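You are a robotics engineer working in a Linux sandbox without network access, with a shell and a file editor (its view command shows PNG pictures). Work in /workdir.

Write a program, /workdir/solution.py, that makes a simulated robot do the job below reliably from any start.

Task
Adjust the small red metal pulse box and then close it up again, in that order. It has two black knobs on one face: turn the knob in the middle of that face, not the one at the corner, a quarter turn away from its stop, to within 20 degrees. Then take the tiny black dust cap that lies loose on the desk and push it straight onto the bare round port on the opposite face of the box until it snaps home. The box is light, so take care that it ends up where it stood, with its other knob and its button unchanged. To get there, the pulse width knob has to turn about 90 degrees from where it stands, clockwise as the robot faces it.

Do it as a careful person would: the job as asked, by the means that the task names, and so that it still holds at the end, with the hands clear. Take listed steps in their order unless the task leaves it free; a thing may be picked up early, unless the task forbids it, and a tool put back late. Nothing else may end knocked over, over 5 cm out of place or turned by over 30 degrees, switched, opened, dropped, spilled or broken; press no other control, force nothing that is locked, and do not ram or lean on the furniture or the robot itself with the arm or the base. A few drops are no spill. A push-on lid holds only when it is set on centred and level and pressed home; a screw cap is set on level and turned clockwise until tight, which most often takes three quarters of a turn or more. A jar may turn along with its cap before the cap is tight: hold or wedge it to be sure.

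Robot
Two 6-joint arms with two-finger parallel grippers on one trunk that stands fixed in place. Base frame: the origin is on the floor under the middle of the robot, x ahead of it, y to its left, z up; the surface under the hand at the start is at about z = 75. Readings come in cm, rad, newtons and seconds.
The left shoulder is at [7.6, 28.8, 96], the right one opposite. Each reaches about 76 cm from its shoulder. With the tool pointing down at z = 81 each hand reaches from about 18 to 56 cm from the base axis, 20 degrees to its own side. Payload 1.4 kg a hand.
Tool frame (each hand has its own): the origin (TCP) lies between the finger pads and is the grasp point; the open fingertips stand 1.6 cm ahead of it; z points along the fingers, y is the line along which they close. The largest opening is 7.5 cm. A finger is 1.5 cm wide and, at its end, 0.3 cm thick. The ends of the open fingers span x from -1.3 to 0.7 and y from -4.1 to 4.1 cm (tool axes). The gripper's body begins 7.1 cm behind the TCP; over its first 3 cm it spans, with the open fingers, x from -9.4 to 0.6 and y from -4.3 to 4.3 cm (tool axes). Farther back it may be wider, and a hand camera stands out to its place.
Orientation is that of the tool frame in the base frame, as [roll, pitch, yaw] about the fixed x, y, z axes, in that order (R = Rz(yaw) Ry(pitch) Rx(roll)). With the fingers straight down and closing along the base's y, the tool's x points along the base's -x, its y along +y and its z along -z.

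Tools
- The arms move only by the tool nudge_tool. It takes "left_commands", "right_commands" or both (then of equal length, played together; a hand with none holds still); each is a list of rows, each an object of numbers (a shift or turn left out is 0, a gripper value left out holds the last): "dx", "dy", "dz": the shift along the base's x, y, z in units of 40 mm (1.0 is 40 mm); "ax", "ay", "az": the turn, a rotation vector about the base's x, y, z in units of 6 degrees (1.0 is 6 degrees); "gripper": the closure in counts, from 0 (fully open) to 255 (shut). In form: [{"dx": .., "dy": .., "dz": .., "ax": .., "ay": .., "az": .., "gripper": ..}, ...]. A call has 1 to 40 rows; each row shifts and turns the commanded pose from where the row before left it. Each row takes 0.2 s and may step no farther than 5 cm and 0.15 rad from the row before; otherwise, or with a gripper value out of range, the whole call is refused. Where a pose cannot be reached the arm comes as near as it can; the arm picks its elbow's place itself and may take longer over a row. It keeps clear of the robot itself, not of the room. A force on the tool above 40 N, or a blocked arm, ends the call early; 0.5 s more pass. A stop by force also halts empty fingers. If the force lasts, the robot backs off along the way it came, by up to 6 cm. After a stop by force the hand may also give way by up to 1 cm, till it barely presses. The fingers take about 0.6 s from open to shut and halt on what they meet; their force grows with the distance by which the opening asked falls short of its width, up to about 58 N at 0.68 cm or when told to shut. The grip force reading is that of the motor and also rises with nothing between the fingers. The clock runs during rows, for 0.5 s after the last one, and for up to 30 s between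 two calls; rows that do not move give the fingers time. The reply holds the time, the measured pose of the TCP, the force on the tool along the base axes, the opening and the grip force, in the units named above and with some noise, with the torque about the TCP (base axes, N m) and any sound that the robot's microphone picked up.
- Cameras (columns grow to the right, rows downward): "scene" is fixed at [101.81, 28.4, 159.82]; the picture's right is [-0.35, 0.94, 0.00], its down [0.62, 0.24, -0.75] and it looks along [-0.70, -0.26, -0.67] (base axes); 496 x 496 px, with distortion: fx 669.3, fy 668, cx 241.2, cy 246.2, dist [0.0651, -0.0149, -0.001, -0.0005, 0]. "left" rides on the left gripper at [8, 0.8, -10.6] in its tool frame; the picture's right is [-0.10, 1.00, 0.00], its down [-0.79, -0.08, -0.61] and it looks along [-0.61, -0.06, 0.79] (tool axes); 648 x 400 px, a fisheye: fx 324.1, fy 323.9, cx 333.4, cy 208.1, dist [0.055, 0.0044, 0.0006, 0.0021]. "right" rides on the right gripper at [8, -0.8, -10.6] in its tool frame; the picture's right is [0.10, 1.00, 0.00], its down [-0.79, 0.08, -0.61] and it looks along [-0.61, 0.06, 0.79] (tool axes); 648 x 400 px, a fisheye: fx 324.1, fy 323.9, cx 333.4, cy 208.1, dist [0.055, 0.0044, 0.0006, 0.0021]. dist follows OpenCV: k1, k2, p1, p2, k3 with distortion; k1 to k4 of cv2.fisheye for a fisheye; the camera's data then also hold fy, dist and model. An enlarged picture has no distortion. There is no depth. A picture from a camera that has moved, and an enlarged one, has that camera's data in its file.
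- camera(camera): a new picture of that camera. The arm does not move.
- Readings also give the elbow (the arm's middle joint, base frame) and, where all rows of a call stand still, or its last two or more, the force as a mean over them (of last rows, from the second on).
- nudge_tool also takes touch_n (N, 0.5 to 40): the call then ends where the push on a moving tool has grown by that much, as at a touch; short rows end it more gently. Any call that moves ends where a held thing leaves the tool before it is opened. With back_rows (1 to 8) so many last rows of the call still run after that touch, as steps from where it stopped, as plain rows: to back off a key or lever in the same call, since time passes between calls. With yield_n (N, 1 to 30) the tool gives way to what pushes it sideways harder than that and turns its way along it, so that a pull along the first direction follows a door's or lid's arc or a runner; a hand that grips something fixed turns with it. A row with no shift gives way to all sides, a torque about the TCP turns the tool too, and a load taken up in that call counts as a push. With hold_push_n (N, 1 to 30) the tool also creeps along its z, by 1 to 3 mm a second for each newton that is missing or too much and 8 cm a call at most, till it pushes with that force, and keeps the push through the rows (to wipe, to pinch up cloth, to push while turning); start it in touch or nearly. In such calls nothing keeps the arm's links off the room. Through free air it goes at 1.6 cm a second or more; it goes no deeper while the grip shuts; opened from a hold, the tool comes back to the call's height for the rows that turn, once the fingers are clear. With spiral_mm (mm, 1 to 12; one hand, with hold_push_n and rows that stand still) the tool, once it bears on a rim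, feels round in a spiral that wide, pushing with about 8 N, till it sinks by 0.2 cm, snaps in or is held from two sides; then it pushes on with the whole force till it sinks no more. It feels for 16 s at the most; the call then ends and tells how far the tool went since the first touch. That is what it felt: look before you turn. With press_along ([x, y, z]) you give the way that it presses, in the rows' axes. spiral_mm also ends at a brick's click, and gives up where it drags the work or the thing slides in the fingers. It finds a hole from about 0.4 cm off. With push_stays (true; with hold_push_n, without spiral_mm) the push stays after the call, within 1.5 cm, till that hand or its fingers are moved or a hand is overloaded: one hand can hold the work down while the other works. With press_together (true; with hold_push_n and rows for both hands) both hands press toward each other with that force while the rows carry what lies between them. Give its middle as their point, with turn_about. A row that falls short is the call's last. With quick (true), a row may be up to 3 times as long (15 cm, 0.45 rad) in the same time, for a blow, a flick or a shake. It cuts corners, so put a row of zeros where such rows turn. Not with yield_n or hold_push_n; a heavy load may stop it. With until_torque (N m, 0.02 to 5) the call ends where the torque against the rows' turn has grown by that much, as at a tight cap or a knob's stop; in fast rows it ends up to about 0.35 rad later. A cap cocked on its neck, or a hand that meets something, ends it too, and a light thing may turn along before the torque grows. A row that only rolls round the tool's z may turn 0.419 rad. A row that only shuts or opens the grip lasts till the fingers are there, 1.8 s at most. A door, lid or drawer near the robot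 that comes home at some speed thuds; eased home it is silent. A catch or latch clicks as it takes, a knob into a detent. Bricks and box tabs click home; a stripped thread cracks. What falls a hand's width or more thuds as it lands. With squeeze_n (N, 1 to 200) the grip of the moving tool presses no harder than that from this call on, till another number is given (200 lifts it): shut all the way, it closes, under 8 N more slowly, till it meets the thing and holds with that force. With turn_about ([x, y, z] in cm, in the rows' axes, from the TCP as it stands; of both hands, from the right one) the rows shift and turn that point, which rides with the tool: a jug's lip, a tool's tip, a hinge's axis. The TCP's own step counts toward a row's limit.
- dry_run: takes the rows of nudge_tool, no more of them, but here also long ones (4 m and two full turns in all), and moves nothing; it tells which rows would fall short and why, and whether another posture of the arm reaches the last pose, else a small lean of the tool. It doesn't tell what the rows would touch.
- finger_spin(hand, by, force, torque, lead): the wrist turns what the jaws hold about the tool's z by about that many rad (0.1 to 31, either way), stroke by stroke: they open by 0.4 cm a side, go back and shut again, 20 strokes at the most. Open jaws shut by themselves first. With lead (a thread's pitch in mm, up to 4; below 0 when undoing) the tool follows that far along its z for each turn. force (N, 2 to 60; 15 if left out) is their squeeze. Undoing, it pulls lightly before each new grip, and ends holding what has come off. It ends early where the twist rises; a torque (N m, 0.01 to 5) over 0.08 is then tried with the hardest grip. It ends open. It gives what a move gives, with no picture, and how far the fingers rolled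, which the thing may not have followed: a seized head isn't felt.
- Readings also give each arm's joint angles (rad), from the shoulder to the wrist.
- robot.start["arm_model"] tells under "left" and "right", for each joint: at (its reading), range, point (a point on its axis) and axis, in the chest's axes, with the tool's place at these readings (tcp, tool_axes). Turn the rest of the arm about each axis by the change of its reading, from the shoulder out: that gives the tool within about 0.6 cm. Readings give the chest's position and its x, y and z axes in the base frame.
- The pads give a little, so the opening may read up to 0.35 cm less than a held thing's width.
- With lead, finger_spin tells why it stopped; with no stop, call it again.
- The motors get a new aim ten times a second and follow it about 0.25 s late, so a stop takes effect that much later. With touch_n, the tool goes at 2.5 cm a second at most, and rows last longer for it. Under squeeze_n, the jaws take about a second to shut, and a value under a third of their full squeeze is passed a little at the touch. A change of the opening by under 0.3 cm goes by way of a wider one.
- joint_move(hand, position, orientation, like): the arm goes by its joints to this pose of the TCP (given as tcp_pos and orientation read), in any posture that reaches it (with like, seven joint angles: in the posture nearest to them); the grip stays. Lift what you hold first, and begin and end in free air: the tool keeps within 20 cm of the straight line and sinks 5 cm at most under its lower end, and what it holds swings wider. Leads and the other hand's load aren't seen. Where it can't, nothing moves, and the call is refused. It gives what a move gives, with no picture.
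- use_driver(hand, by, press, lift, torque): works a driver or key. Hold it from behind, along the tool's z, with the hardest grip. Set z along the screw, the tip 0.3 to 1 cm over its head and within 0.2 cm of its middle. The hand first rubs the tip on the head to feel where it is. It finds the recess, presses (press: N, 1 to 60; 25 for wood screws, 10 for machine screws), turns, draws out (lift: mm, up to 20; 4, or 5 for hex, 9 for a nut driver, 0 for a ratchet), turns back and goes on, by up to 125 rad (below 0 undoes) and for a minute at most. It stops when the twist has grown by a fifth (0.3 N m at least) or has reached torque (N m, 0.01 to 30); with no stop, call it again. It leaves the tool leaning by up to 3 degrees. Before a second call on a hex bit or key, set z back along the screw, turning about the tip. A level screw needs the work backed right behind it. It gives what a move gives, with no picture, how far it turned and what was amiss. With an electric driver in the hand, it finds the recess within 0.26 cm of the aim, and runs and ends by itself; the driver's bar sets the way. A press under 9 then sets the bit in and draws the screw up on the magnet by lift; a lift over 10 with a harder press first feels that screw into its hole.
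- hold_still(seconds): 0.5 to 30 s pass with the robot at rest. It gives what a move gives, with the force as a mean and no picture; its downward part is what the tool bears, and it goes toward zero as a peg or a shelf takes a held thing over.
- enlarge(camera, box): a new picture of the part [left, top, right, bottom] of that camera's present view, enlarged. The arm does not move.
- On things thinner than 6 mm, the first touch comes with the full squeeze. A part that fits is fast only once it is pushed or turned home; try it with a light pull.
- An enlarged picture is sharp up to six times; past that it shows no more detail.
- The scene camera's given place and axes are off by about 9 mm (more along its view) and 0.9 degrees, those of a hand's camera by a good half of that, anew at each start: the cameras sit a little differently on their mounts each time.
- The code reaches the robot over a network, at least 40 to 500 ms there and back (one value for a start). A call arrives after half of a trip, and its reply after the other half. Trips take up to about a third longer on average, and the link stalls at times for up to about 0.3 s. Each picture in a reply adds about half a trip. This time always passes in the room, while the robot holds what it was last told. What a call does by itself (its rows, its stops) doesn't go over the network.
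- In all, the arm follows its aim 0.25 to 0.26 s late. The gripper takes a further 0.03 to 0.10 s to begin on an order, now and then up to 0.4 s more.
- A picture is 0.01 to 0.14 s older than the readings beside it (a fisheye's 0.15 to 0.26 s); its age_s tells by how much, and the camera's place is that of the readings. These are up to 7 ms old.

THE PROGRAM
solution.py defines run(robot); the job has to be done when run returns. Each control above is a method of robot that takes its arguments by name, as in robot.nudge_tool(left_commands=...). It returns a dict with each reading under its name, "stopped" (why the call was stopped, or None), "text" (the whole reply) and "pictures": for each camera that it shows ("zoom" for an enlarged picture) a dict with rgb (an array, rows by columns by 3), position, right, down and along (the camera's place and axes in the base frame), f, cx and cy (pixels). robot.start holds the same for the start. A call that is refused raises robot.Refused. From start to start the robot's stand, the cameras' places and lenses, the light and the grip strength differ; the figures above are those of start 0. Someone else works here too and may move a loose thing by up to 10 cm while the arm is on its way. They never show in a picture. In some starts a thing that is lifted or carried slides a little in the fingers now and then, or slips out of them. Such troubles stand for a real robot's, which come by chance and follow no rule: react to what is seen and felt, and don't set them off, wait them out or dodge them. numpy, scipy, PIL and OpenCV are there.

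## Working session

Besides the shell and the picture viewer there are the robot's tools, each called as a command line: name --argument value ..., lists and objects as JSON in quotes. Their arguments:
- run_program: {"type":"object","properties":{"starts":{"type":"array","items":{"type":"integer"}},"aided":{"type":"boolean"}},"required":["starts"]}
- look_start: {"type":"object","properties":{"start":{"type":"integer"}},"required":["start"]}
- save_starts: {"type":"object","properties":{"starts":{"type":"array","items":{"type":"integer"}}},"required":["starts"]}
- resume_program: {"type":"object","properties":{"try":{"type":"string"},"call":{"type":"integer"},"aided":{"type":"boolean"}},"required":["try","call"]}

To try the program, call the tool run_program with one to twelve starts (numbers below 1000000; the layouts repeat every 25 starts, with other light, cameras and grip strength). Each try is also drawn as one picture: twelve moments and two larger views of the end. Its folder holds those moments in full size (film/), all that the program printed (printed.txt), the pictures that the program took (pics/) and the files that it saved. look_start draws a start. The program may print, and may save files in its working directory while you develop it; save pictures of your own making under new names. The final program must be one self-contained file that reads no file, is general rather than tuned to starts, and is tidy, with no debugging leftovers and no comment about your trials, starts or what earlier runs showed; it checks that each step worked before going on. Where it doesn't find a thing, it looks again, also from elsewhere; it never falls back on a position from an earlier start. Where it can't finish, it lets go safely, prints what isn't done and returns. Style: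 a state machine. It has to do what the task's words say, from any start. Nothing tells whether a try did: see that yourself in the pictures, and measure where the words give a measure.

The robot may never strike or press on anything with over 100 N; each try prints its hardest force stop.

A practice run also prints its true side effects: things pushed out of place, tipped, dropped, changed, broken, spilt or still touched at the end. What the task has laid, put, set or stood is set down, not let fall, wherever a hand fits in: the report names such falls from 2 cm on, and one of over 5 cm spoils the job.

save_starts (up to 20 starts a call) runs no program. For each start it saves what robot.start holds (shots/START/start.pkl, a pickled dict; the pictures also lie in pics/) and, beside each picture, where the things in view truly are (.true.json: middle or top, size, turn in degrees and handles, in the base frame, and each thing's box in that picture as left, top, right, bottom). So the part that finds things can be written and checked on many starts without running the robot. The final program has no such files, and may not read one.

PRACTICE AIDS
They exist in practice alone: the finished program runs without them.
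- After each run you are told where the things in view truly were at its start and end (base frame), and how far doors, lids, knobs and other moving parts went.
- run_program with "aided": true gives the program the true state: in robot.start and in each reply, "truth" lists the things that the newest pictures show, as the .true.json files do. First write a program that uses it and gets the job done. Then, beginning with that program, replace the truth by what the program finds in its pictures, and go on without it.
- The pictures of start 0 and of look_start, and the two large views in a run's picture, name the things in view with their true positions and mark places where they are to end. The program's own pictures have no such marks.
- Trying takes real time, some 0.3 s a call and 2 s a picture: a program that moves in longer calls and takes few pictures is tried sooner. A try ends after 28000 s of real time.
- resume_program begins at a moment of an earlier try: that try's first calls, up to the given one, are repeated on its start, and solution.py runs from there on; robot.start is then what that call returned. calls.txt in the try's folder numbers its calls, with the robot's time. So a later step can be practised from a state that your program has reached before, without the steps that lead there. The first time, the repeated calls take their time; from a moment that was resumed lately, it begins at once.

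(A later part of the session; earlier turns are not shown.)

```bash
cd /workdir; cat > brief.sh <<'E'
#!/bin/sh
# brief.sh run-prefix [pattern]
for d in /workdir/runs/$1*; do echo "== $d"; grep -E "${2:-^[A-Za-z]|heard|stopped|reach|leant}" $d/out.txt | grep -v "changed by as much" | sed -e 's/^ *//' | cut -c1-${3:-170}; done
E
chmod +x brief.sh; ./brief.sh 018
```

```text
== /workdir/runs/018_start0
pointer -135.01739155614345 -134.6550468570616
knob miss [0.08 0.15 1.68]
knob miss [-0.06  0.1   0.81]
knob miss [ 0.01 -0.05 -0.01]
pointer -89.17764235534781 -134.30899535297598
knob miss [-0.08  0.26  1.68]
knob miss [-0.05  0.2   0.72]
knob miss [ 0.05 -0.02 -0.11]
pointer -43.79995835375589 -134.28176374835272
put 0.23535907049821986 0.35103274165092946
cap miss 0.94 [-0.15 -0.09  0.05]
cap miss 0.17 [-0.16 -0.1   0.05]
cap miss -0.14 [ 0.07 -0.05 -0.02]
cap miss -0.16 [-0.03 -0.02  0.01]
cap miss -0.16 [-0.05 -0.03  0.02]
cap miss -0.03 [-0.04 -0.03  0.02]
port 1.03 [-0.06  0.17] [33.33 -7.91 80.66]
port 0.61 [-0.11  0.12] [33.34 -7.91 80.66]
port 0.27 [-0.08  0.16] [33.34 -7.91 80.67]
port 0.25 [0.03 0.08] [33.35 -7.91 80.67]
port 0.12 [0.02 0.05] [33.35 -7.91 80.68]
port -0.11 [ 0.08 -0.02] [33.35 -7.91 80.68]
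port -0.37 [0.03 0.05] [33.36 -7.91 80.69]
port -0.51 [0.01 0.04] [33.37 -7.93 80.69]
port -0.68 [0.04 0.03] [33.38 -7.93 80.69]
.113 t191 l n2 [33.4  -3.77 82.89] F[-2.0, 3.1, 3.0] w0.78 g26.6 q[ 40  28 142 -45  47 -78]   heard: snap
seated [-0.79  0.06  0.01]
cap on port <[ 2.51 -1.53  0.09] [16.9  0.4 -0.3]> 0.66051185131073
put 0.09523259246598459 0.29027094652831814
The knob is turned, the cap is on and the box is in its place.
== /workdir/runs/018_start4
pointer -135.3118631677772 -134.92971755423264
knob miss [0.25 0.2  1.28]
knob miss [ 0.06 -0.03  1.33]
knob miss [-0.02 -0.09  0.57]
knob miss [0.   0.04 0.04]
pointer -88.48353917740641 -134.91080957230795
knob miss [0.04 0.31 1.48]
knob miss [ 0.07 -0.15  1.5 ]
knob miss [-0.14  0.14  0.78]
knob miss [ 0.18 -0.13 -0.09]
knob miss [ 0.04 -0.02 -0.06]
pointer -44.95214708355613 -134.86966918066136
put 0.35363821178829635 0.10467930672775667
cap miss 1.4 [ 0.    0.05 -0.  ]
cap miss 0.26 [ 0.16  0.03 -0.06]
cap miss -0.08 [ 0.01  0.01 -0.  ]
port 1.04 [ 0.01 -0.19] [ 38.8  -12.7   80.72]
port 0.59 [-0.08  0.2 ] [ 38.8  -12.7   80.71]
port 0.52 [0.2  0.05] [ 38.8  -12.7   80.71]
port 0.51 [-0.1   0.14] [ 38.8  -12.71  80.71]
port 0.23 [0.08 0.42] [ 38.8  -12.71  80.71]
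port 0.16 [0.03 0.11] [ 38.8  -12.71  80.7 ]
port 0.16 [ 0.06 -0.02] [ 38.8  -12.71  80.7 ]
port 0.01 [0.04 0.43] [ 38.8  -12.71  80.7 ]
Setback: the left camera does not show the box clearly.
put 0.5972710553744235 0.051508733245994164
port 1.07 [ 0.03 -0.  ] [ 38.14 -13.02  80.1 ]
port 0.83 [ 0.03 -0.  ] [ 38.14 -13.02  80.1 ]
port 0.45 [-0.08  0.06] [ 38.14 -13.02  80.1 ]
port 0.21 [-0.07  0.17] [ 38.14 -13.02  80.1 ]
port 0.07 [0.08 0.34] [ 38.14 -13.02  80.1 ]
port 0.04 [-0.05 -0.04] [ 38.14 -13.02  80.1 ]
port 0.03 [-0.03 -0.03] [ 38.16 -13.09  80.09]
port -0.22 [-0.02  0.33] [ 38.16 -13.09  80.09]
port 1.04 [ 0.25 -0.11] [ 38.16 -13.08  80.09]
port 0.82 [-0.06  0.22] [ 38.16 -13.08  80.09]
port 0.48 [-0.21 -0.04] [ 38.16 -13.08  80.09]
port 0.46 [-0.05  0.  ] [ 38.16 -13.08  80.08]
port 0.25 [ 0.05 -0.16] [ 38.16 -13.08  80.08]
port 0.16 [0.02 0.28] [ 38.16 -13.08  80.08]
port 0.14 [0.16 0.01] [ 38.16 -13.07  80.08]
port 0.08 [ 0.03 -0.02] [ 38.16 -13.07  80.08]
port -0.21 [ 0.02 -0.01] [ 38.16 -13.07  80.08]
port -0.35 [0.05 0.25] [ 38.16 -13.09  80.07]
port -0.44 [-0.02  0.05] [ 38.17 -13.13  80.05]
port -0.68 [-0.01 -0.02] [ 38.21 -13.11  80.04]
.183 t335 l n2 [38.35 -8.08 81.93] F[-3.1, 3.4, 3.2] w0.75 g45.0 q[ 39  38 122 -33  41 -79]   heard: snap
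seated [-0.78  0.03 -0.01]
cap on port <[ 2.55 -1.58  0.06] [18.5 -0.6  1.1]> 0.631134033203125
put 0.2716875348018194 0.1382164886673282
The knob is turned, the cap is on and the box is in its place.
== /workdir/runs/018_start6
pointer -135.2053718212629 -134.2649528142005
knob miss [-0.09  0.09  1.3 ]
knob miss [-0.2   0.04  0.5 ]
knob miss [ 0.06 -0.11 -0.1 ]
pointer -89.09001552544808 -134.9471457987791
knob miss [0.13 0.14 1.65]
knob miss [0.02 0.15 0.79]
knob miss [-0.16 -0.02 -0.04]
pointer -44.223244769995574 -134.9295374864357
put 0.13037591621488623 0.09757752841215767
cap miss 1.28 [-0.18 -0.44  0.06]
cap miss 0.28 [-0.06  0.01  0.02]
cap miss -0.05 [-0.01  0.05  0.  ]
port 1.0 [-0.07  0.16] [33.81 -8.84 80.37]
port 0.64 [-0.01 -0.11] [33.81 -8.84 80.38]
port 0.45 [-0.12  0.01] [33.81 -8.85 80.38]
port 0.19 [-0.06 -0.09] [33.81 -8.85 80.38]
port 0.1 [ 0.09 -0.  ] [33.81 -8.85 80.39]
port 0.03 [-0.07 -0.06] [33.81 -8.85 80.39]
port 0.04 [-0.09 -0.02] [33.81 -8.85 80.4 ]
port 0.05 [ 0.1  -0.04] [33.81 -8.85 80.4 ]
port 0.03 [0.02 0.16] [33.81 -8.86 80.39]
port 0.02 [-0.02 -0.02] [33.81 -8.86 80.39]
port -0.21 [ 0.01 -0.28] [33.82 -8.86 80.4 ]
port 1.05 [ 0.   -0.02] [33.83 -8.86 80.41]
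port 0.66 [-0.   -0.17] [33.83 -8.86 80.41]
port 0.29 [-0.09  0.26] [33.83 -8.86 80.41]
port 0.25 [0.   0.09] [33.83 -8.86 80.42]
port 0.05 [ 0.05 -0.08] [33.83 -8.86 80.42]
port 0.02 [ 0.02 -0.04] [33.83 -8.86 80.43]
port -0.22 [ 0.06 -0.18] [33.84 -8.86 80.43]
port -0.3 [ 0.03 -0.05] [33.84 -8.86 80.44]
port -0.56 [ 0.   -0.02] [33.87 -8.8  80.46]
.131 t268 l n2 [34.14 -3.66 81.9 ] F[-2.5, 2.2, 3.2] w0.78 g31.9 q[ 44  28 143 -46  60 -92]   heard: snap
seated [-0.79  0.06  0.02]
cap on port <[ 2.54 -1.6   0.08] [5.3 1.1 2.5]> 0.5008769631385803
put 0.0902865319211698 0.11714763760197791
The knob is turned, the cap is on and the box is in its place.
```

```bash
cd /workdir && cat build.sh && wc -l src/*.py dev/dbg.py && cat src/a_geom.py
```

```text
#!/bin/sh
cd /workdir; cat src/[a-d]_*.py > solution.py; [ "$1" = dbg ] && cat dev/dbg.py >> solution.py; python -m py_compile solution.py && wc -l solution.py
  124 src/a_geom.py
  250 src/b_sight.py
  197 src/c_arm.py
  407 src/d_job.py
   53 dev/dbg.py
 1031 total
"""Turn the pulse box's middle knob a quarter turn, then push the dust cap onto its port.

The right hand holds the box and tilts it toward the left hand, which works on it. The arms'
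readings are too coarse for parts this small, so every approach is steered by the hand cameras:
models of the box, the cap and the fingers are fitted to the edges in enlarged pictures.
Lengths are in cm. A pose "in the hand" is given in that hand's tool frame.
"""
import time

import cv2
import numpy as np
from scipy.ndimage import gaussian_filter1d, map_coordinates
from scipy.spatial.transform import Rotation


# ---------------------------------------------------------------- geometry

def turn(vector):
    return Rotation.from_rotvec(np.array(vector, float)).as_matrix()


def turn_of(matrix):
    return Rotation.from_matrix(matrix).as_rotvec()


def spin(x=0.0, y=0.0, z=0.0):
    """Turn by so many degrees about the fixed x, y and z axes, in that order."""
    return Rotation.from_euler('xyz', [x, y, z], degrees=True).as_matrix()


def size(vector):
    return float(np.linalg.norm(vector))


def wrap(angle):
    return (angle + 180) % 360 - 180


class Pose:
    def __init__(self, p=(0, 0, 0), R=np.eye(3)):
        self.p, self.R = np.array(p, float), np.array(R, float)

    def __call__(self, points):
        return np.asarray(points, float) @ self.R.T + self.p

    def __matmul__(self, other):
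        return Pose(self(other.p), self.R @ other.R)

    def inv(self):
        return Pose(-self.R.T @ self.p, self.R.T)

    def moved(self, shift):
        return Pose(self.p + shift, self.R)

    def stepped(self, step):
        return self @ Pose(step[:3], turn(step[3:]))

    def step_to(self, other):
        change = self.inv() @ other
        return np.r_[change.p, turn_of(change.R)]

    def gap_to(self, other):
        """Distance in cm and angle in degrees."""
        step = self.step_to(other)
        return size(step[:3]), np.degrees(size(step[3:]))


WIDE_OPEN = 7.5
UP = np.array([0.0, 0.0, 1.0])
DOWN = np.diag([-1.0, 1.0, -1.0])


# ---------------------------------------------------------------- shapes, each a list of convex parts

def slab(x, width, height, corner):
    arc = np.linspace(0, np.pi / 2, 5)
    quarter = np.c_[width / 2 - corner + corner * np.cos(arc), height / 2 - corner + corner * np.sin(arc)]
    rim = np.concatenate([quarter * signs for signs in ((1, 1), (-1, 1), (-1, -1), (1, -1))])
    return np.c_[np.full(len(rim), x), rim]


def lathe(centre, *profile):
    """A round part along x through (y, z) = centre, from (x, radius) pairs."""
    arc = np.linspace(0, 2 * np.pi, 32, endpoint=False)
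    return np.concatenate([np.c_[np.full(len(arc), x), centre[0] + r * np.cos(arc), centre[1] + r * np.sin(arc)]
                           for x, r in profile])


def block(xs, ys, zs):
    return np.array([[x, y, z] for x in xs for y in ys for z in zs], float)


def fingertips(opening):
    """Pad and shell of the last 2 cm of both fingers, in the hand."""
    ball = 0.129 * np.array([[np.cos(a) * np.cos(b), np.sin(b), np.sin(a) * np.cos(b)]
                             for a in np.radians([0, 30, 60, 90, 135]) for b in np.radians([-30, 0, 25, 50, 75, 90])])
    pad = np.array([[x, y, z] for x, z in ((0.507, 1.576), (-0.562, 1.576), (-2.34, -0.424), (0.507, -0.424))
                    for y in (0.004, 0.15)])
    shell = np.r_[ball + [0.471, 0.196, 1.471], ball + [0.471, 0.548, -0.529], [[-0.5, 0.196, 1.5], [-2.4, 0.196, -0.4]]]
    return [(part + [0, opening / 2, 0]) * [1, side, 1] for side in (-1, 1) for part in (pad, shell)]


def fingers(opening):
    """Rough hulls of the whole fingers, in the hand: what they hide."""
    tip, waist, root = block((-0.6, 0.6), (0, 0.35), [1.6]), block((-3.3, 0.6), (0, 0.85), [-1.4]), \
        block((-8, 0.6), (0, 2.4), [-6])
    return [(part + [0, opening / 2, 0]) * [1, side, 1] for side in (-1, 1) for part in (np.r_[tip, waist], np.r_[waist, root])]


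# The box's frame has its origin in the middle, x toward the port, y toward the corner knob and z up.
BOX_LENGTH, BOX_WIDTH, BOX_HEIGHT = 4.317, 5.3, 2.298
BOX = np.concatenate([slab(end * BOX_LENGTH / 2, BOX_WIDTH, BOX_HEIGHT, 0.26) for end in (-1, 1)])
KNOB_END, PORT_END = -1, 1
PANELS = {end: slab(end * 2.135, 5.109, 2.088, 0.06) for end in (KNOB_END, PORT_END)}
MIDDLE_KNOB, CORNER_KNOB = np.array([-3.19, 0.07, 0.05]), np.array([-3.19, 1.7, 0.05])
PORT = np.array([3.35, -1.62, 0.045])
FITTINGS = {KNOB_END: [lathe(knob[1:], (-2.15, 0.53), (knob[0], 0.48)) for knob in (MIDDLE_KNOB, CORNER_KNOB)],
            PORT_END: [lathe(PORT[1:], (2.15, 0.42), (PORT[0], 0.355)), lathe((-0.4, 0.05), (2.15, 0.36), (2.9, 0.25))]}

# The cap's frame has its origin between the ends of its two legs, x toward its head and y toward a leg.
CAP_HEIGHT, CAP_WIDTH = 1.1, 0.9
CAP = [lathe((0, 0), (0.7, 0.422), (0.85, 0.45), (1.035, 0.45), (CAP_HEIGHT, 0.405)), lathe((0, 0), (0.496, 0.422), (0.85, 0.422)),
       block((0, 0.6), (0.38, 0.44), (-0.145, 0.145)), block((0, 0.6), (-0.38, -0.44), (-0.145, 0.145))]
CAP_BODY = np.array([0.8, 0.0, 0.0])
```

```bash
cd /workdir && cat src/b_sight.py
```

```text
# ---------------------------------------------------------------- fitting shapes to pictures

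class View:
    """A picture without distortion, and the pose of its camera."""

    def __init__(self, picture, camera):
        self.rgb, self.camera = picture['rgb'].astype(np.float32), camera
        self.f, self.centre = picture['f'], np.array([picture['cx'], picture['cy']])
        red, green, blue = cv2.split(cv2.GaussianBlur(self.rgb, (0, 0), 0.8))
        self.redness = (red - 2 * green + blue) / 5
        self.tint = 150 * self.redness / (red + green + blue + 20)
        self.darkness = -25 * red / (np.median(red) + 12)

    def project(self, points):
        local = (points - self.camera.p) @ self.camera.R
        return local[..., :2] / np.maximum(local[..., 2:], 0.5) * self.f + self.centre

    def shows(self, pixels, margin=5):
        return ((pixels > margin) & (pixels < np.array(self.rgb.shape[1::-1]) - 1 - margin)).all(-1)

    def sample(self, image, points):
        pixels = self.project(points)
        return map_coordinates(image, [pixels[..., 1], pixels[..., 0]], order=1, mode='nearest')

    def paint(self, parts, scale):
        mask = np.zeros([round(n * scale) for n in self.rgb.shape[:2]], np.uint8)
        for part in parts:
            pixels = np.clip((self.project(part) + 0.5) * scale - 0.5, -4000, 4000)
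            cv2.fillConvexPoly(mask, cv2.convexHull((pixels * 16).astype(np.int32)), 1, shift=4)
        return mask > 0


def hull_of(pixels):
    """The closed ring of the hull's corners, the outward normals of its sides and their lengths."""
    ring = cv2.convexHull(pixels.astype(np.float32), returnPoints=False)[:, 0]
    ring = np.r_[ring, ring[0]]
    sides = np.diff(pixels[ring], axis=0)
    lengths = np.linalg.norm(sides, axis=1) + 1e-9
    return ring, np.c_[sides[:, 1], -sides[:, 0]] / lengths[:, None], lengths


def outside_by(pixels, shape):
    ring, normals, _ = hull_of(shape)
    return (pixels @ normals.T - (shape[ring[:-1]] * normals).sum(1)).max(1)


def outline(view, pose, parts, hiding=(), gap=4.0):
    """Points along the visible silhouette of the parts, and their outward normals in the picture."""
    shapes = [view.project(pose(part)) for part in parts]
    screens = [view.project(part) for part in hiding]
    found = []
    for part, shape in zip(parts, shapes):
        ring, normals, lengths = hull_of(shape)
        way = np.r_[0, np.cumsum(lengths)]
        marks = np.arange(gap / 2, min(way[-1], 6000), gap)
        side = np.searchsorted(way, marks) - 1
        share = ((marks - way[side]) / lengths[side])[:, None]
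        points = part[ring[side]] * (1 - share) + part[ring[side + 1]] * share
        pixels = view.project(pose(points))
        keep = view.shows(pixels)
        for other, margin in [(s, 0.3) for s in shapes if s is not shape] + [(s, 3) for s in screens]:
            keep &= outside_by(pixels, other) > margin
        found.append((points[keep], normals[side][keep]))
    return tuple(np.concatenate(column) for column in zip(*found))


def find_edges(image, pixels, normals, reach):
    """Where the image falls most steeply along each normal, and a weight for how clear that fall is."""
    along = np.arange(-reach - 3, reach + 3.01, 0.5)
    at = pixels[:, None] + normals[:, None] * along[None, :, None]
    fall = -2 * gaussian_filter1d(map_coordinates(image, [at[..., 1], at[..., 0]], order=1, mode='nearest'),
                                  2, axis=1, order=1, mode='nearest')
    merit = fall * np.exp(-0.5 * (along / reach) ** 2)
    merit[:, 1:-1][(fall[:, 1:-1] < fall[:, :-2]) | (fall[:, 1:-1] < fall[:, 2:])] = -1
    merit[:, :6] = merit[:, -6:] = -1
    rows, best = np.arange(len(pixels)), np.clip(merit.argmax(1), 1, len(along) - 2)
    before, peak, after = (fall[rows, best + k] for k in (-1, 0, 1))
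    offset = along[best] + 0.25 * np.clip((before - after) / np.minimum(before - 2 * peak + after, -1e-6), -1, 1)
    return pixels + normals * offset[:, None], np.where(merit[rows, best] > 0, np.clip(peak - 0.35, 0, 1), 0)


def align(pose, sights, reaches, spread):
    """Pull a pose onto the edges in one or more pictures.

    A sight is a view, the image to search, and a function that gives the outline to expect at a
    pose. spread tells how far the first pose may be off, along (cm) and about (degrees) its axes.
    Returns the pose and the share of the outline that lies on an edge.
    """
    first, firmness = pose, 1 / (np.array(spread) * np.r_[1, 1, 1, np.radians([1, 1, 1])]) ** 2
    for reach in reaches:
        marks, weights = [], []
        for view, image, trace in sights:
            points, normals = trace(pose)
            if len(points):
                edge, weight = find_edges(image, view.project(pose(points)), normals, reach)
                marks.append((view, points, normals, edge))
                weights.append(weight)
        if sum(map(len, weights)) < 12:
            return pose, 0.0
        weights, noise = np.concatenate(weights), reach / 2.5

        def misses(trial):
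            return np.concatenate([((v.project(trial(p)) - edge) * n).sum(1) for v, p, n, edge in marks])

        for _ in range(2):
            miss = misses(pose)
            slope = np.stack([(misses(pose.stepped(e * 1e-4)) - miss) / 1e-4 for e in np.eye(6)], 1)
            trust = weights / (1 + (miss / noise) ** 2) ** 2 / noise ** 2
            pose = pose.stepped(-np.linalg.solve(slope.T @ (slope * trust[:, None]) + np.diag(firmness),
                                                 slope.T @ (trust * miss) + firmness * first.step_to(pose)))
    return pose, float(np.mean(weights * (np.abs(misses(pose)) < 1.2)))


def slide(view, pose, image, parts, reach, hiding=(), scale=0.25):
    """Shift a pose across the view, by up to reach, to where the image is highest inside the parts.

    Returns the pose and by how much the image is higher there than just around them.
    """
    small = cv2.resize(image, None, fx=scale, fy=scale, interpolation=cv2.INTER_AREA)
    hidden = view.paint(hiding, scale)
    small = np.where(hidden, 0, small - np.median(small)).astype(np.float32)
    inner = view.paint([pose(part) for part in parts], scale)
    around = (cv2.dilate(inner.astype(np.uint8), np.ones((9, 9), np.uint8)) > 0) & ~inner
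    if not inner.any() or not around.any():
        return pose, -np.inf
    left, top, width, height = cv2.boundingRect((inner | around).astype(np.uint8))
    pattern = (inner / inner.sum() - around / around.sum()).astype(np.float32)[top:top + height, left:left + width]
    depth = view.camera.inv()(pose.p)[2]
    pad = int(reach / depth * view.f * scale) + 1
    area = cv2.copyMakeBorder(small, pad, pad, pad, pad, cv2.BORDER_REPLICATE)[top:top + height + 2 * pad,
                                                                               left:left + width + 2 * pad]
    _, contrast, _, at = cv2.minMaxLoc(cv2.matchTemplate(area, pattern, cv2.TM_CCORR))
    return pose.moved(view.camera.R @ np.r_[(np.array(at) - pad) / scale * depth / view.f, 0]), contrast


def fit_fingers(view):
    """Where the wide open fingers appear in the hand's frame, and the score of the poorer one."""
    def sight(parts):
        def trace(pose):
            points, normals = outline(view, pose, parts, gap=2)
            near_tip = points[:, 2] > -0.1
            return points[near_tip], normals[near_tip]
        return view, view.darkness, trace

    tips, fits = fingertips(WIDE_OPEN), []
    sights = [sight(tips[:2]), sight(tips[2:])]
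    for farther in np.arange(-2, 2.1, 0.4):
        seed, _ = slide(view, Pose(view.camera.R[:, 2] * farther), view.darkness, tips, 1.8, scale=0.5)
        pose, _ = align(seed, sights, (10, 8, 6, 4, 3, 3), (1, 1, 1, 0.1, 0.1, 0.1))
        fits.append((pose, min(align(pose, [one], [3], [1e-4] * 6)[1] for one in sights)))
    return max(fits, key=lambda fit: fit[1])


def ends_in_view(view, box):
    ahead = box.inv()(view.camera.p)[0]
    return [end for end in (KNOB_END, PORT_END) if end * ahead > 3.2]


def fit_box(view, guesses, hiding=(), holder=(), reach=0.0):
    """Fit the box near the guesses: as they are, or searched that far across and along the view.

    hiding: parts in front of it, in the view's frame; holder: fingers on it, in its own frame.
    """
    def trace(box):
        ends, side = ends_in_view(view, box), np.sign(box.inv()(view.camera.p)[1])
        screens = list(hiding) + [box(part) for end in ends for part in FITTINGS[end]]
        screens += [box(part) for part in holder if part[0, 1] * side > 0]
        points, normals = outline(view, box, [BOX], screens, gap=5)
        for end in ends:
            rim, outward = outline(view, box, [PANELS[end]], screens, gap=5)
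            points, normals = np.r_[points, rim], np.r_[normals, -outward]
        return points, normals

    def nearer(box, share):
        return box.moved(share * (view.camera.p - box.p))

    def best(seeds, reaches, image=view.tint):
        return max((align(seed, [(view, image, trace)], reaches, (1, 1, 1, 6, 6, 6)) for seed in seeds), key=lambda fit: fit[1])

    if reach:
        seeds = [slide(view, nearer(guess, share), np.clip(view.tint, 4, 11), [BOX], reach, hiding)
                 for guess in guesses for share in (-0.16, -0.08, 0, 0.08, 0.16)]
        guesses = [seed for seed, _ in sorted(seeds, key=lambda seed: -seed[1])[:6]]
    fit = best(guesses, (24, 16, 16, 10, 10, 6, 4, 3))
    for _ in range(2):
        seeds = [fit[0]] + [nearer(fit[0], share) for share in (-0.06, 0.06)]
        seeds += [fit[0].stepped(np.r_[0, 0, 0, sign * 0.14 * axis]) for axis in np.eye(3) for sign in (-1, 1)]
        fit = max(fit, best(seeds, (20, 12, 8, 5, 3, 3)), key=lambda one: one[1])
    return best([fit[0]], (3, 3, 2, 2), view.redness)


def fit_cap(view, guess, spread, hiding=(), reaches=(10, 7, 5, 4, 3, 3)):
    return align(guess, [(view, view.darkness, lambda cap: outline(view, cap, CAP, hiding, gap=3))], reaches, spread)


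def knob_evidence(view, box, hiding):
    """How dark the picture is where the knobs should show; tells the box's two ends apart."""
    knobs = view.paint([box(part) for part in FITTINGS[KNOB_END]], 1)
    knobs &= ~view.paint([box(BOX)] + list(hiding), 1)
    return float(np.mean(view.darkness[knobs] > -14)) if knobs.sum() > 40 else 0.5


def read_pointer(view, box, knob):
    """A knob's white line, in degrees clockwise from the box's top, or None."""
    across, up = np.meshgrid(*[np.arange(-0.7, 0.701, 0.02)] * 2)
    face = view.sample(view.rgb[..., 1], box(knob + np.dstack([0 * up, -across, up])))
    lines = cv2.morphologyEx(cv2.GaussianBlur(face, (0, 0), 1), cv2.MORPH_TOPHAT, np.ones((9, 9), np.uint8))
    lines[np.hypot(across, up) > 0.52] = 0
    _, labels = cv2.connectedComponents((lines > 0.5 * lines.max()).astype(np.uint8))
    line = labels == labels.flat[lines.argmax()]
    if lines.max() < 12 or line.sum() < 12:
        return None
    points = np.c_[across[line], up[line]]
    middle = np.average(points, axis=0, weights=lines[line])
    spreads, axes = np.linalg.eigh(np.cov(points.T, aweights=lines[line]))
    way = axes[:, 1] * np.sign(axes[:, 1] @ middle)
    if spreads[1] < 4 * spreads[0] or size(middle - 0.26 * way) > 0.16:
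        return None
    return float(np.degrees(np.arctan2(*way)))


# ---------------------------------------------------------------- searching the desk

DESK = 75.0
PLAN_STEP = 0.1
PLAN_X, PLAN_Y = np.meshgrid(np.arange(15, 70, PLAN_STEP), np.arange(-40, 40, PLAN_STEP), indexing='ij')


def red_patches(plan):
    """Middles of the red patches that are about as large as the box, the largest first."""
    red, green, blue = cv2.split(cv2.GaussianBlur(plan, (0, 0), 1.5))
    mask = ((red - 2 * green + blue > 25) & (red > 1.9 * green)).astype(np.uint8)
    _, _, stats, middles = cv2.connectedComponentsWithStats(cv2.morphologyEx(mask, cv2.MORPH_OPEN, np.ones((9, 9), np.uint8)))
    areas = stats[1:, cv2.CC_STAT_AREA] * PLAN_STEP ** 2
    cells = [tuple(middles[1 + k, ::-1].astype(int)) for k in np.argsort(-areas) if 4 < areas[k] < 90]
    return [np.array([PLAN_X[cell], PLAN_Y[cell]]) for cell in cells]


def dark_spots(plan):
    """Middles of the small dark spots with bare desk around them, the clearest first."""
    red = plan[..., 0]
    spot, smooth = cv2.GaussianBlur(red, (0, 0), 2), cv2.GaussianBlur(red, (0, 0), 1.5)
    ring = np.sort([np.roll(smooth, (round(14 * np.cos(a)), round(14 * np.sin(a))), (0, 1))
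                    for a in np.linspace(0, 2 * np.pi, 20, endpoint=False)], axis=0)
    merit = ((ring[0] + ring[4]) / 2 - spot) / (ring[10] + 15)
    peaks = (merit > 0.15) & (merit == cv2.dilate(merit, np.ones((21, 21), np.uint8))) & (spot > 1)
    cells = sorted(map(tuple, np.argwhere(peaks)), key=lambda cell: -merit[cell])
    return [np.array([PLAN_X[cell], PLAN_Y[cell]]) for cell in cells]
```

```bash
cd /workdir && cat src/c_arm.py
```

```text
# ---------------------------------------------------------------- the arms

class Trouble(Exception):
    """A step did not work."""


class Linkage:
    """An arm's kinematics, from the robot's own model."""
    MOVING = [0, 1, 3, 4, 5, 6]

    def __init__(self, start, name):
        model, chest = start['arm_model'][name], Pose(start['chest position'], np.array(start['chest axes']).T)
        self.rest, self.limits = np.array(model['at'])[self.MOVING], np.array(model['range'])[self.MOVING]
        self.points = chest(np.array(model['point'])[self.MOVING])
        axes = np.array(model['axis'])[self.MOVING] @ chest.R.T
        self.axes = axes / np.linalg.norm(axes, axis=1)[:, None]
        self.tool = Pose(chest(model['tcp']), turn(turn_of(chest.R @ np.array(model['tool_axes']).T)))

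    def forward(self, joints):
        """The tool's pose and the Jacobian."""
        frame, axes, points = Pose(), [], []
        for axis, point, angle in zip(self.axes, self.points, joints - self.rest):
            axes.append(frame.R @ axis)
            points.append(frame(point))
            rotation = turn(axis * angle)
            frame = frame @ Pose(point - rotation @ point, rotation)
        tool = frame @ self.tool
        return tool, np.r_[np.cross(axes, tool.p - np.array(points)).T, np.array(axes).T]

    def inverse(self, goal, joints=None):
        """The joint angles for a pose, or None."""
        joints, scale = self.rest if joints is None else joints, np.array([1, 1, 1, 20, 20, 20.0])
        for _ in range(40):
            tool, jacobian = self.forward(joints)
            miss, jacobian = np.r_[goal.p - tool.p, turn_of(goal.R @ tool.R.T)] * scale, jacobian * scale[:, None]
            if size(miss) < 1e-3:
                return joints
            step = np.linalg.solve(jacobian.T @ jacobian + 1e-3 * np.eye(6), jacobian.T @ miss)
            joints = joints + step * min(1, 0.3 / max(np.abs(step).max(), 1e-9))
        return None

    def leeway(self, goal):
        """Degrees that the tightest joint has to spare at a pose; a stretched elbow counts as tight."""
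        joints = self.inverse(goal)
        if joints is None:
            return -180.0
        return float(np.degrees(min(np.r_[joints - self.limits[:, 0], self.limits[:, 1] - joints].min(),
                                    joints[2] - 0.5)))


class Arm:
    """One arm with its gripper and its camera. All moves are relative to the present reading."""
    FRICTION = np.array([3.3, 12, 6, 5, 5.5, 5]) / 1000     # rad that a joint's command must lead by to move it

    def __init__(self, rig, name):
        self.rig, self.name, self.linkage = rig, name, Linkage(rig.robot.start, name)
        self.lens = rig.robot.start['pictures'][name]
        axes = np.c_[self.lens['right'], self.lens['down'], self.lens['along']]
        self.listed_mount = self.tool.inv() @ Pose(self.lens['position'], turn(turn_of(axes)))
        self.mount = self.listed_mount
        self.lead = np.zeros(6)
        self.least_width = None

    @property
    def tool(self):
        reading = self.rig.reading
        return Pose(reading[self.name + '_tcp_pos'], Rotation.from_euler('xyz', reading[self.name + '_orientation']).as_matrix())

    @property
    def width(self):
        return self.rig.reading[self.name + '_width']

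    @property
    def joints(self):
        read = np.array(self.rig.reading[self.name + '_joint angles'])[Linkage.MOVING]
        exact = self.linkage.inverse(self.tool, read)
        return read if exact is None else exact

    def joints_at(self, goal):
        joints = self.linkage.inverse(goal)
        if self.linkage.leeway(goal) < 0:
            raise Trouble(f'the {self.name} arm cannot reach {goal.p.round(1)}')
        return joints

    def send(self, rows, **options):
        """Play rows; tells whether a touch that was asked for ended them."""
        for first in range(0, len(rows), 40):
            stopped = self.rig.call(self, {self.name + '_commands': rows[first:first + 40], **options})
            if stopped and 'touch_n' in options:
                return True
            if stopped:
                raise Trouble(f'the {self.name} arm was {stopped}')
        return False

    def drive(self, path, **options):
        """Go through a list of joint angles, leading each joint by its friction."""
        start = last = self.joints
        lead, poses = self.lead, [self.linkage.forward(start + self.lead)[0]]
        moving = np.abs(np.array(path) - start).max(0) > 0.002
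        for joints in np.where(moving, path, start):
            lead = np.where(np.abs(joints - last) > 1e-4, np.sign(joints - last) * self.FRICTION, lead)
            poses.append(self.linkage.forward(joints + lead)[0])
            last = joints
        steps = [np.r_[(b.p - a.p) / 4, np.degrees(turn_of(b.R @ a.R.T)) / 6] for a, b in zip(poses, poses[1:])]
        self.lead = np.zeros(6)
        touched = self.send([dict(zip(('dx', 'dy', 'dz', 'ax', 'ay', 'az'), step.tolist())) for step in steps], **options)
        if not touched:
            short = np.where(np.abs(last - start) < 0.05, last - self.joints, 0)
            self.lead = np.clip(lead + short, -self.FRICTION, self.FRICTION)
        return touched

    def line(self, goal, stride=1.0, **options):
        start = self.tool
        shift, rotation = goal.p - start.p, turn_of(goal.R @ start.R.T)
        rows = int(max(size(shift) / stride, size(rotation) / 0.07)) + 2
        return self.drive([self.joints_at(Pose(start.p + shift * t, turn(rotation * t) @ start.R))
                           for t in np.linspace(0, 1, rows + 1)[1:]], **options)

    def sweep(self, goal):
        """A longer move, along which the joints turn evenly."""
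        first, last = self.joints, self.joints_at(goal)
        self.drive(np.linspace(first, last, int(np.abs(last - first).sum() / 0.11) + 3)[1:])
        if self.tool.gap_to(goal)[0] > 3:
            raise Trouble(f'the {self.name} arm stopped short of {goal.p.round(1)}')

    def guide(self, point, miss, way, advance):
        """Move a point of the hand: along a way with the whole arm, across it with the wrist alone.

        The wrist's short levers give much finer steps than the shoulder and the elbow do.
        Point, miss and way are in the hand's frame.
        """
        joints = self.joints
        tool, jacobian = self.linkage.forward(joints)
        across = np.eye(3) - np.outer(way, way)
        levers = across @ tool.R.T @ (jacobian[:3] + np.cross(jacobian[3:].T, tool.R @ point).T)
        pair = max(([3, 5], [4, 5]), key=lambda two: size(np.cross(*levers[:, two].T)))
        change = np.linalg.solve(jacobian, np.r_[tool.R @ way * advance, 0, 0, 0])
        change[pair] += np.linalg.lstsq(levers[:, pair], across @ miss, rcond=None)[0]
        self.drive(np.linspace(joints, joints + change, int(max(np.abs(change).max() / 0.04, abs(advance) / 0.4)) + 3)[1:])

    def open(self, width=WIDE_OPEN):
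        self.least_width = None
        self.send([{'gripper': round(255 * (1 - width / WIDE_OPEN))}, {}])

    def close(self, force):
        self.send([{'gripper': 255}, {}, {}], squeeze_n=force)

    def pixels_of(self, points):
        """Where points in the hand's frame lie in the whole fisheye picture."""
        local, lens = self.mount.inv()(points), self.lens
        radius = np.maximum(np.linalg.norm(local[..., :2], axis=-1, keepdims=True), 1e-9)
        angle = np.arctan2(radius, local[..., 2:])
        angle = angle * np.polyval(np.r_[lens['dist'][3::-1], 1], angle ** 2)
        return local[..., :2] / radius * angle * [lens['f'], lens['fy']] + [lens['cx'], lens['cy']]

    def look(self, point, radius):
        """An enlarged view, in the hand's frame, of that many cm around a point."""
        height, width = self.lens['rgb'].shape[:2]
        half = int(np.clip(self.lens['f'] * radius / size(point - self.mount.p), width / 12, height / 2 - 1))
        u, v = np.clip(self.pixels_of(np.array(point, float)), half, [width - half, height - half]).astype(int).tolist()
        time.sleep(0.35)
        reply = self.rig.robot.enlarge(camera=self.name, box=[u - half, v - half, u + half, v + half])
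        return View(reply['pictures']['zoom'], self.mount)

    def survey(self, height):
        """The whole picture, redrawn as a plan of the plane at that height (see PLAN_X and PLAN_Y)."""
        time.sleep(0.35)
        picture = self.rig.robot.camera(camera=self.name)['pictures'][self.name]['rgb'].astype(np.float32)
        points = self.tool.inv()(np.dstack([PLAN_X, PLAN_Y, np.full_like(PLAN_X, height)]))
        pixels = self.pixels_of(points).astype(np.float32)
        pixels[self.mount.inv()(points)[..., 2] < 3] = -1
        return cv2.remap(picture, pixels, None, cv2.INTER_LINEAR, borderValue=0)


class Rig:
    """The robot, its newest reading and its two arms."""

    def __init__(self, robot):
        self.robot, self.reading = robot, robot.start
        self.left, self.right = Arm(self, 'left'), Arm(self, 'right')

    def call(self, mover, arguments):
        """One call of nudge_tool; returns why it was stopped, if it was."""
        try:
            self.reading = self.robot.nudge_tool(**arguments)
        except self.robot.Refused as refusal:
            raise Trouble(f'the {mover.name} arm refused: {refusal}') from None
        for arm in (self.right, self.left):
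            if arm.least_width is not None and arm.width < arm.least_width:
                arm.least_width = None
                raise Trouble(f'the {arm.name} hand lost what it held')
        return self.reading['stopped']

    def heard(self, sound):
        return any(line.startswith('heard') and sound in line for line in self.reading['text'].splitlines())
```

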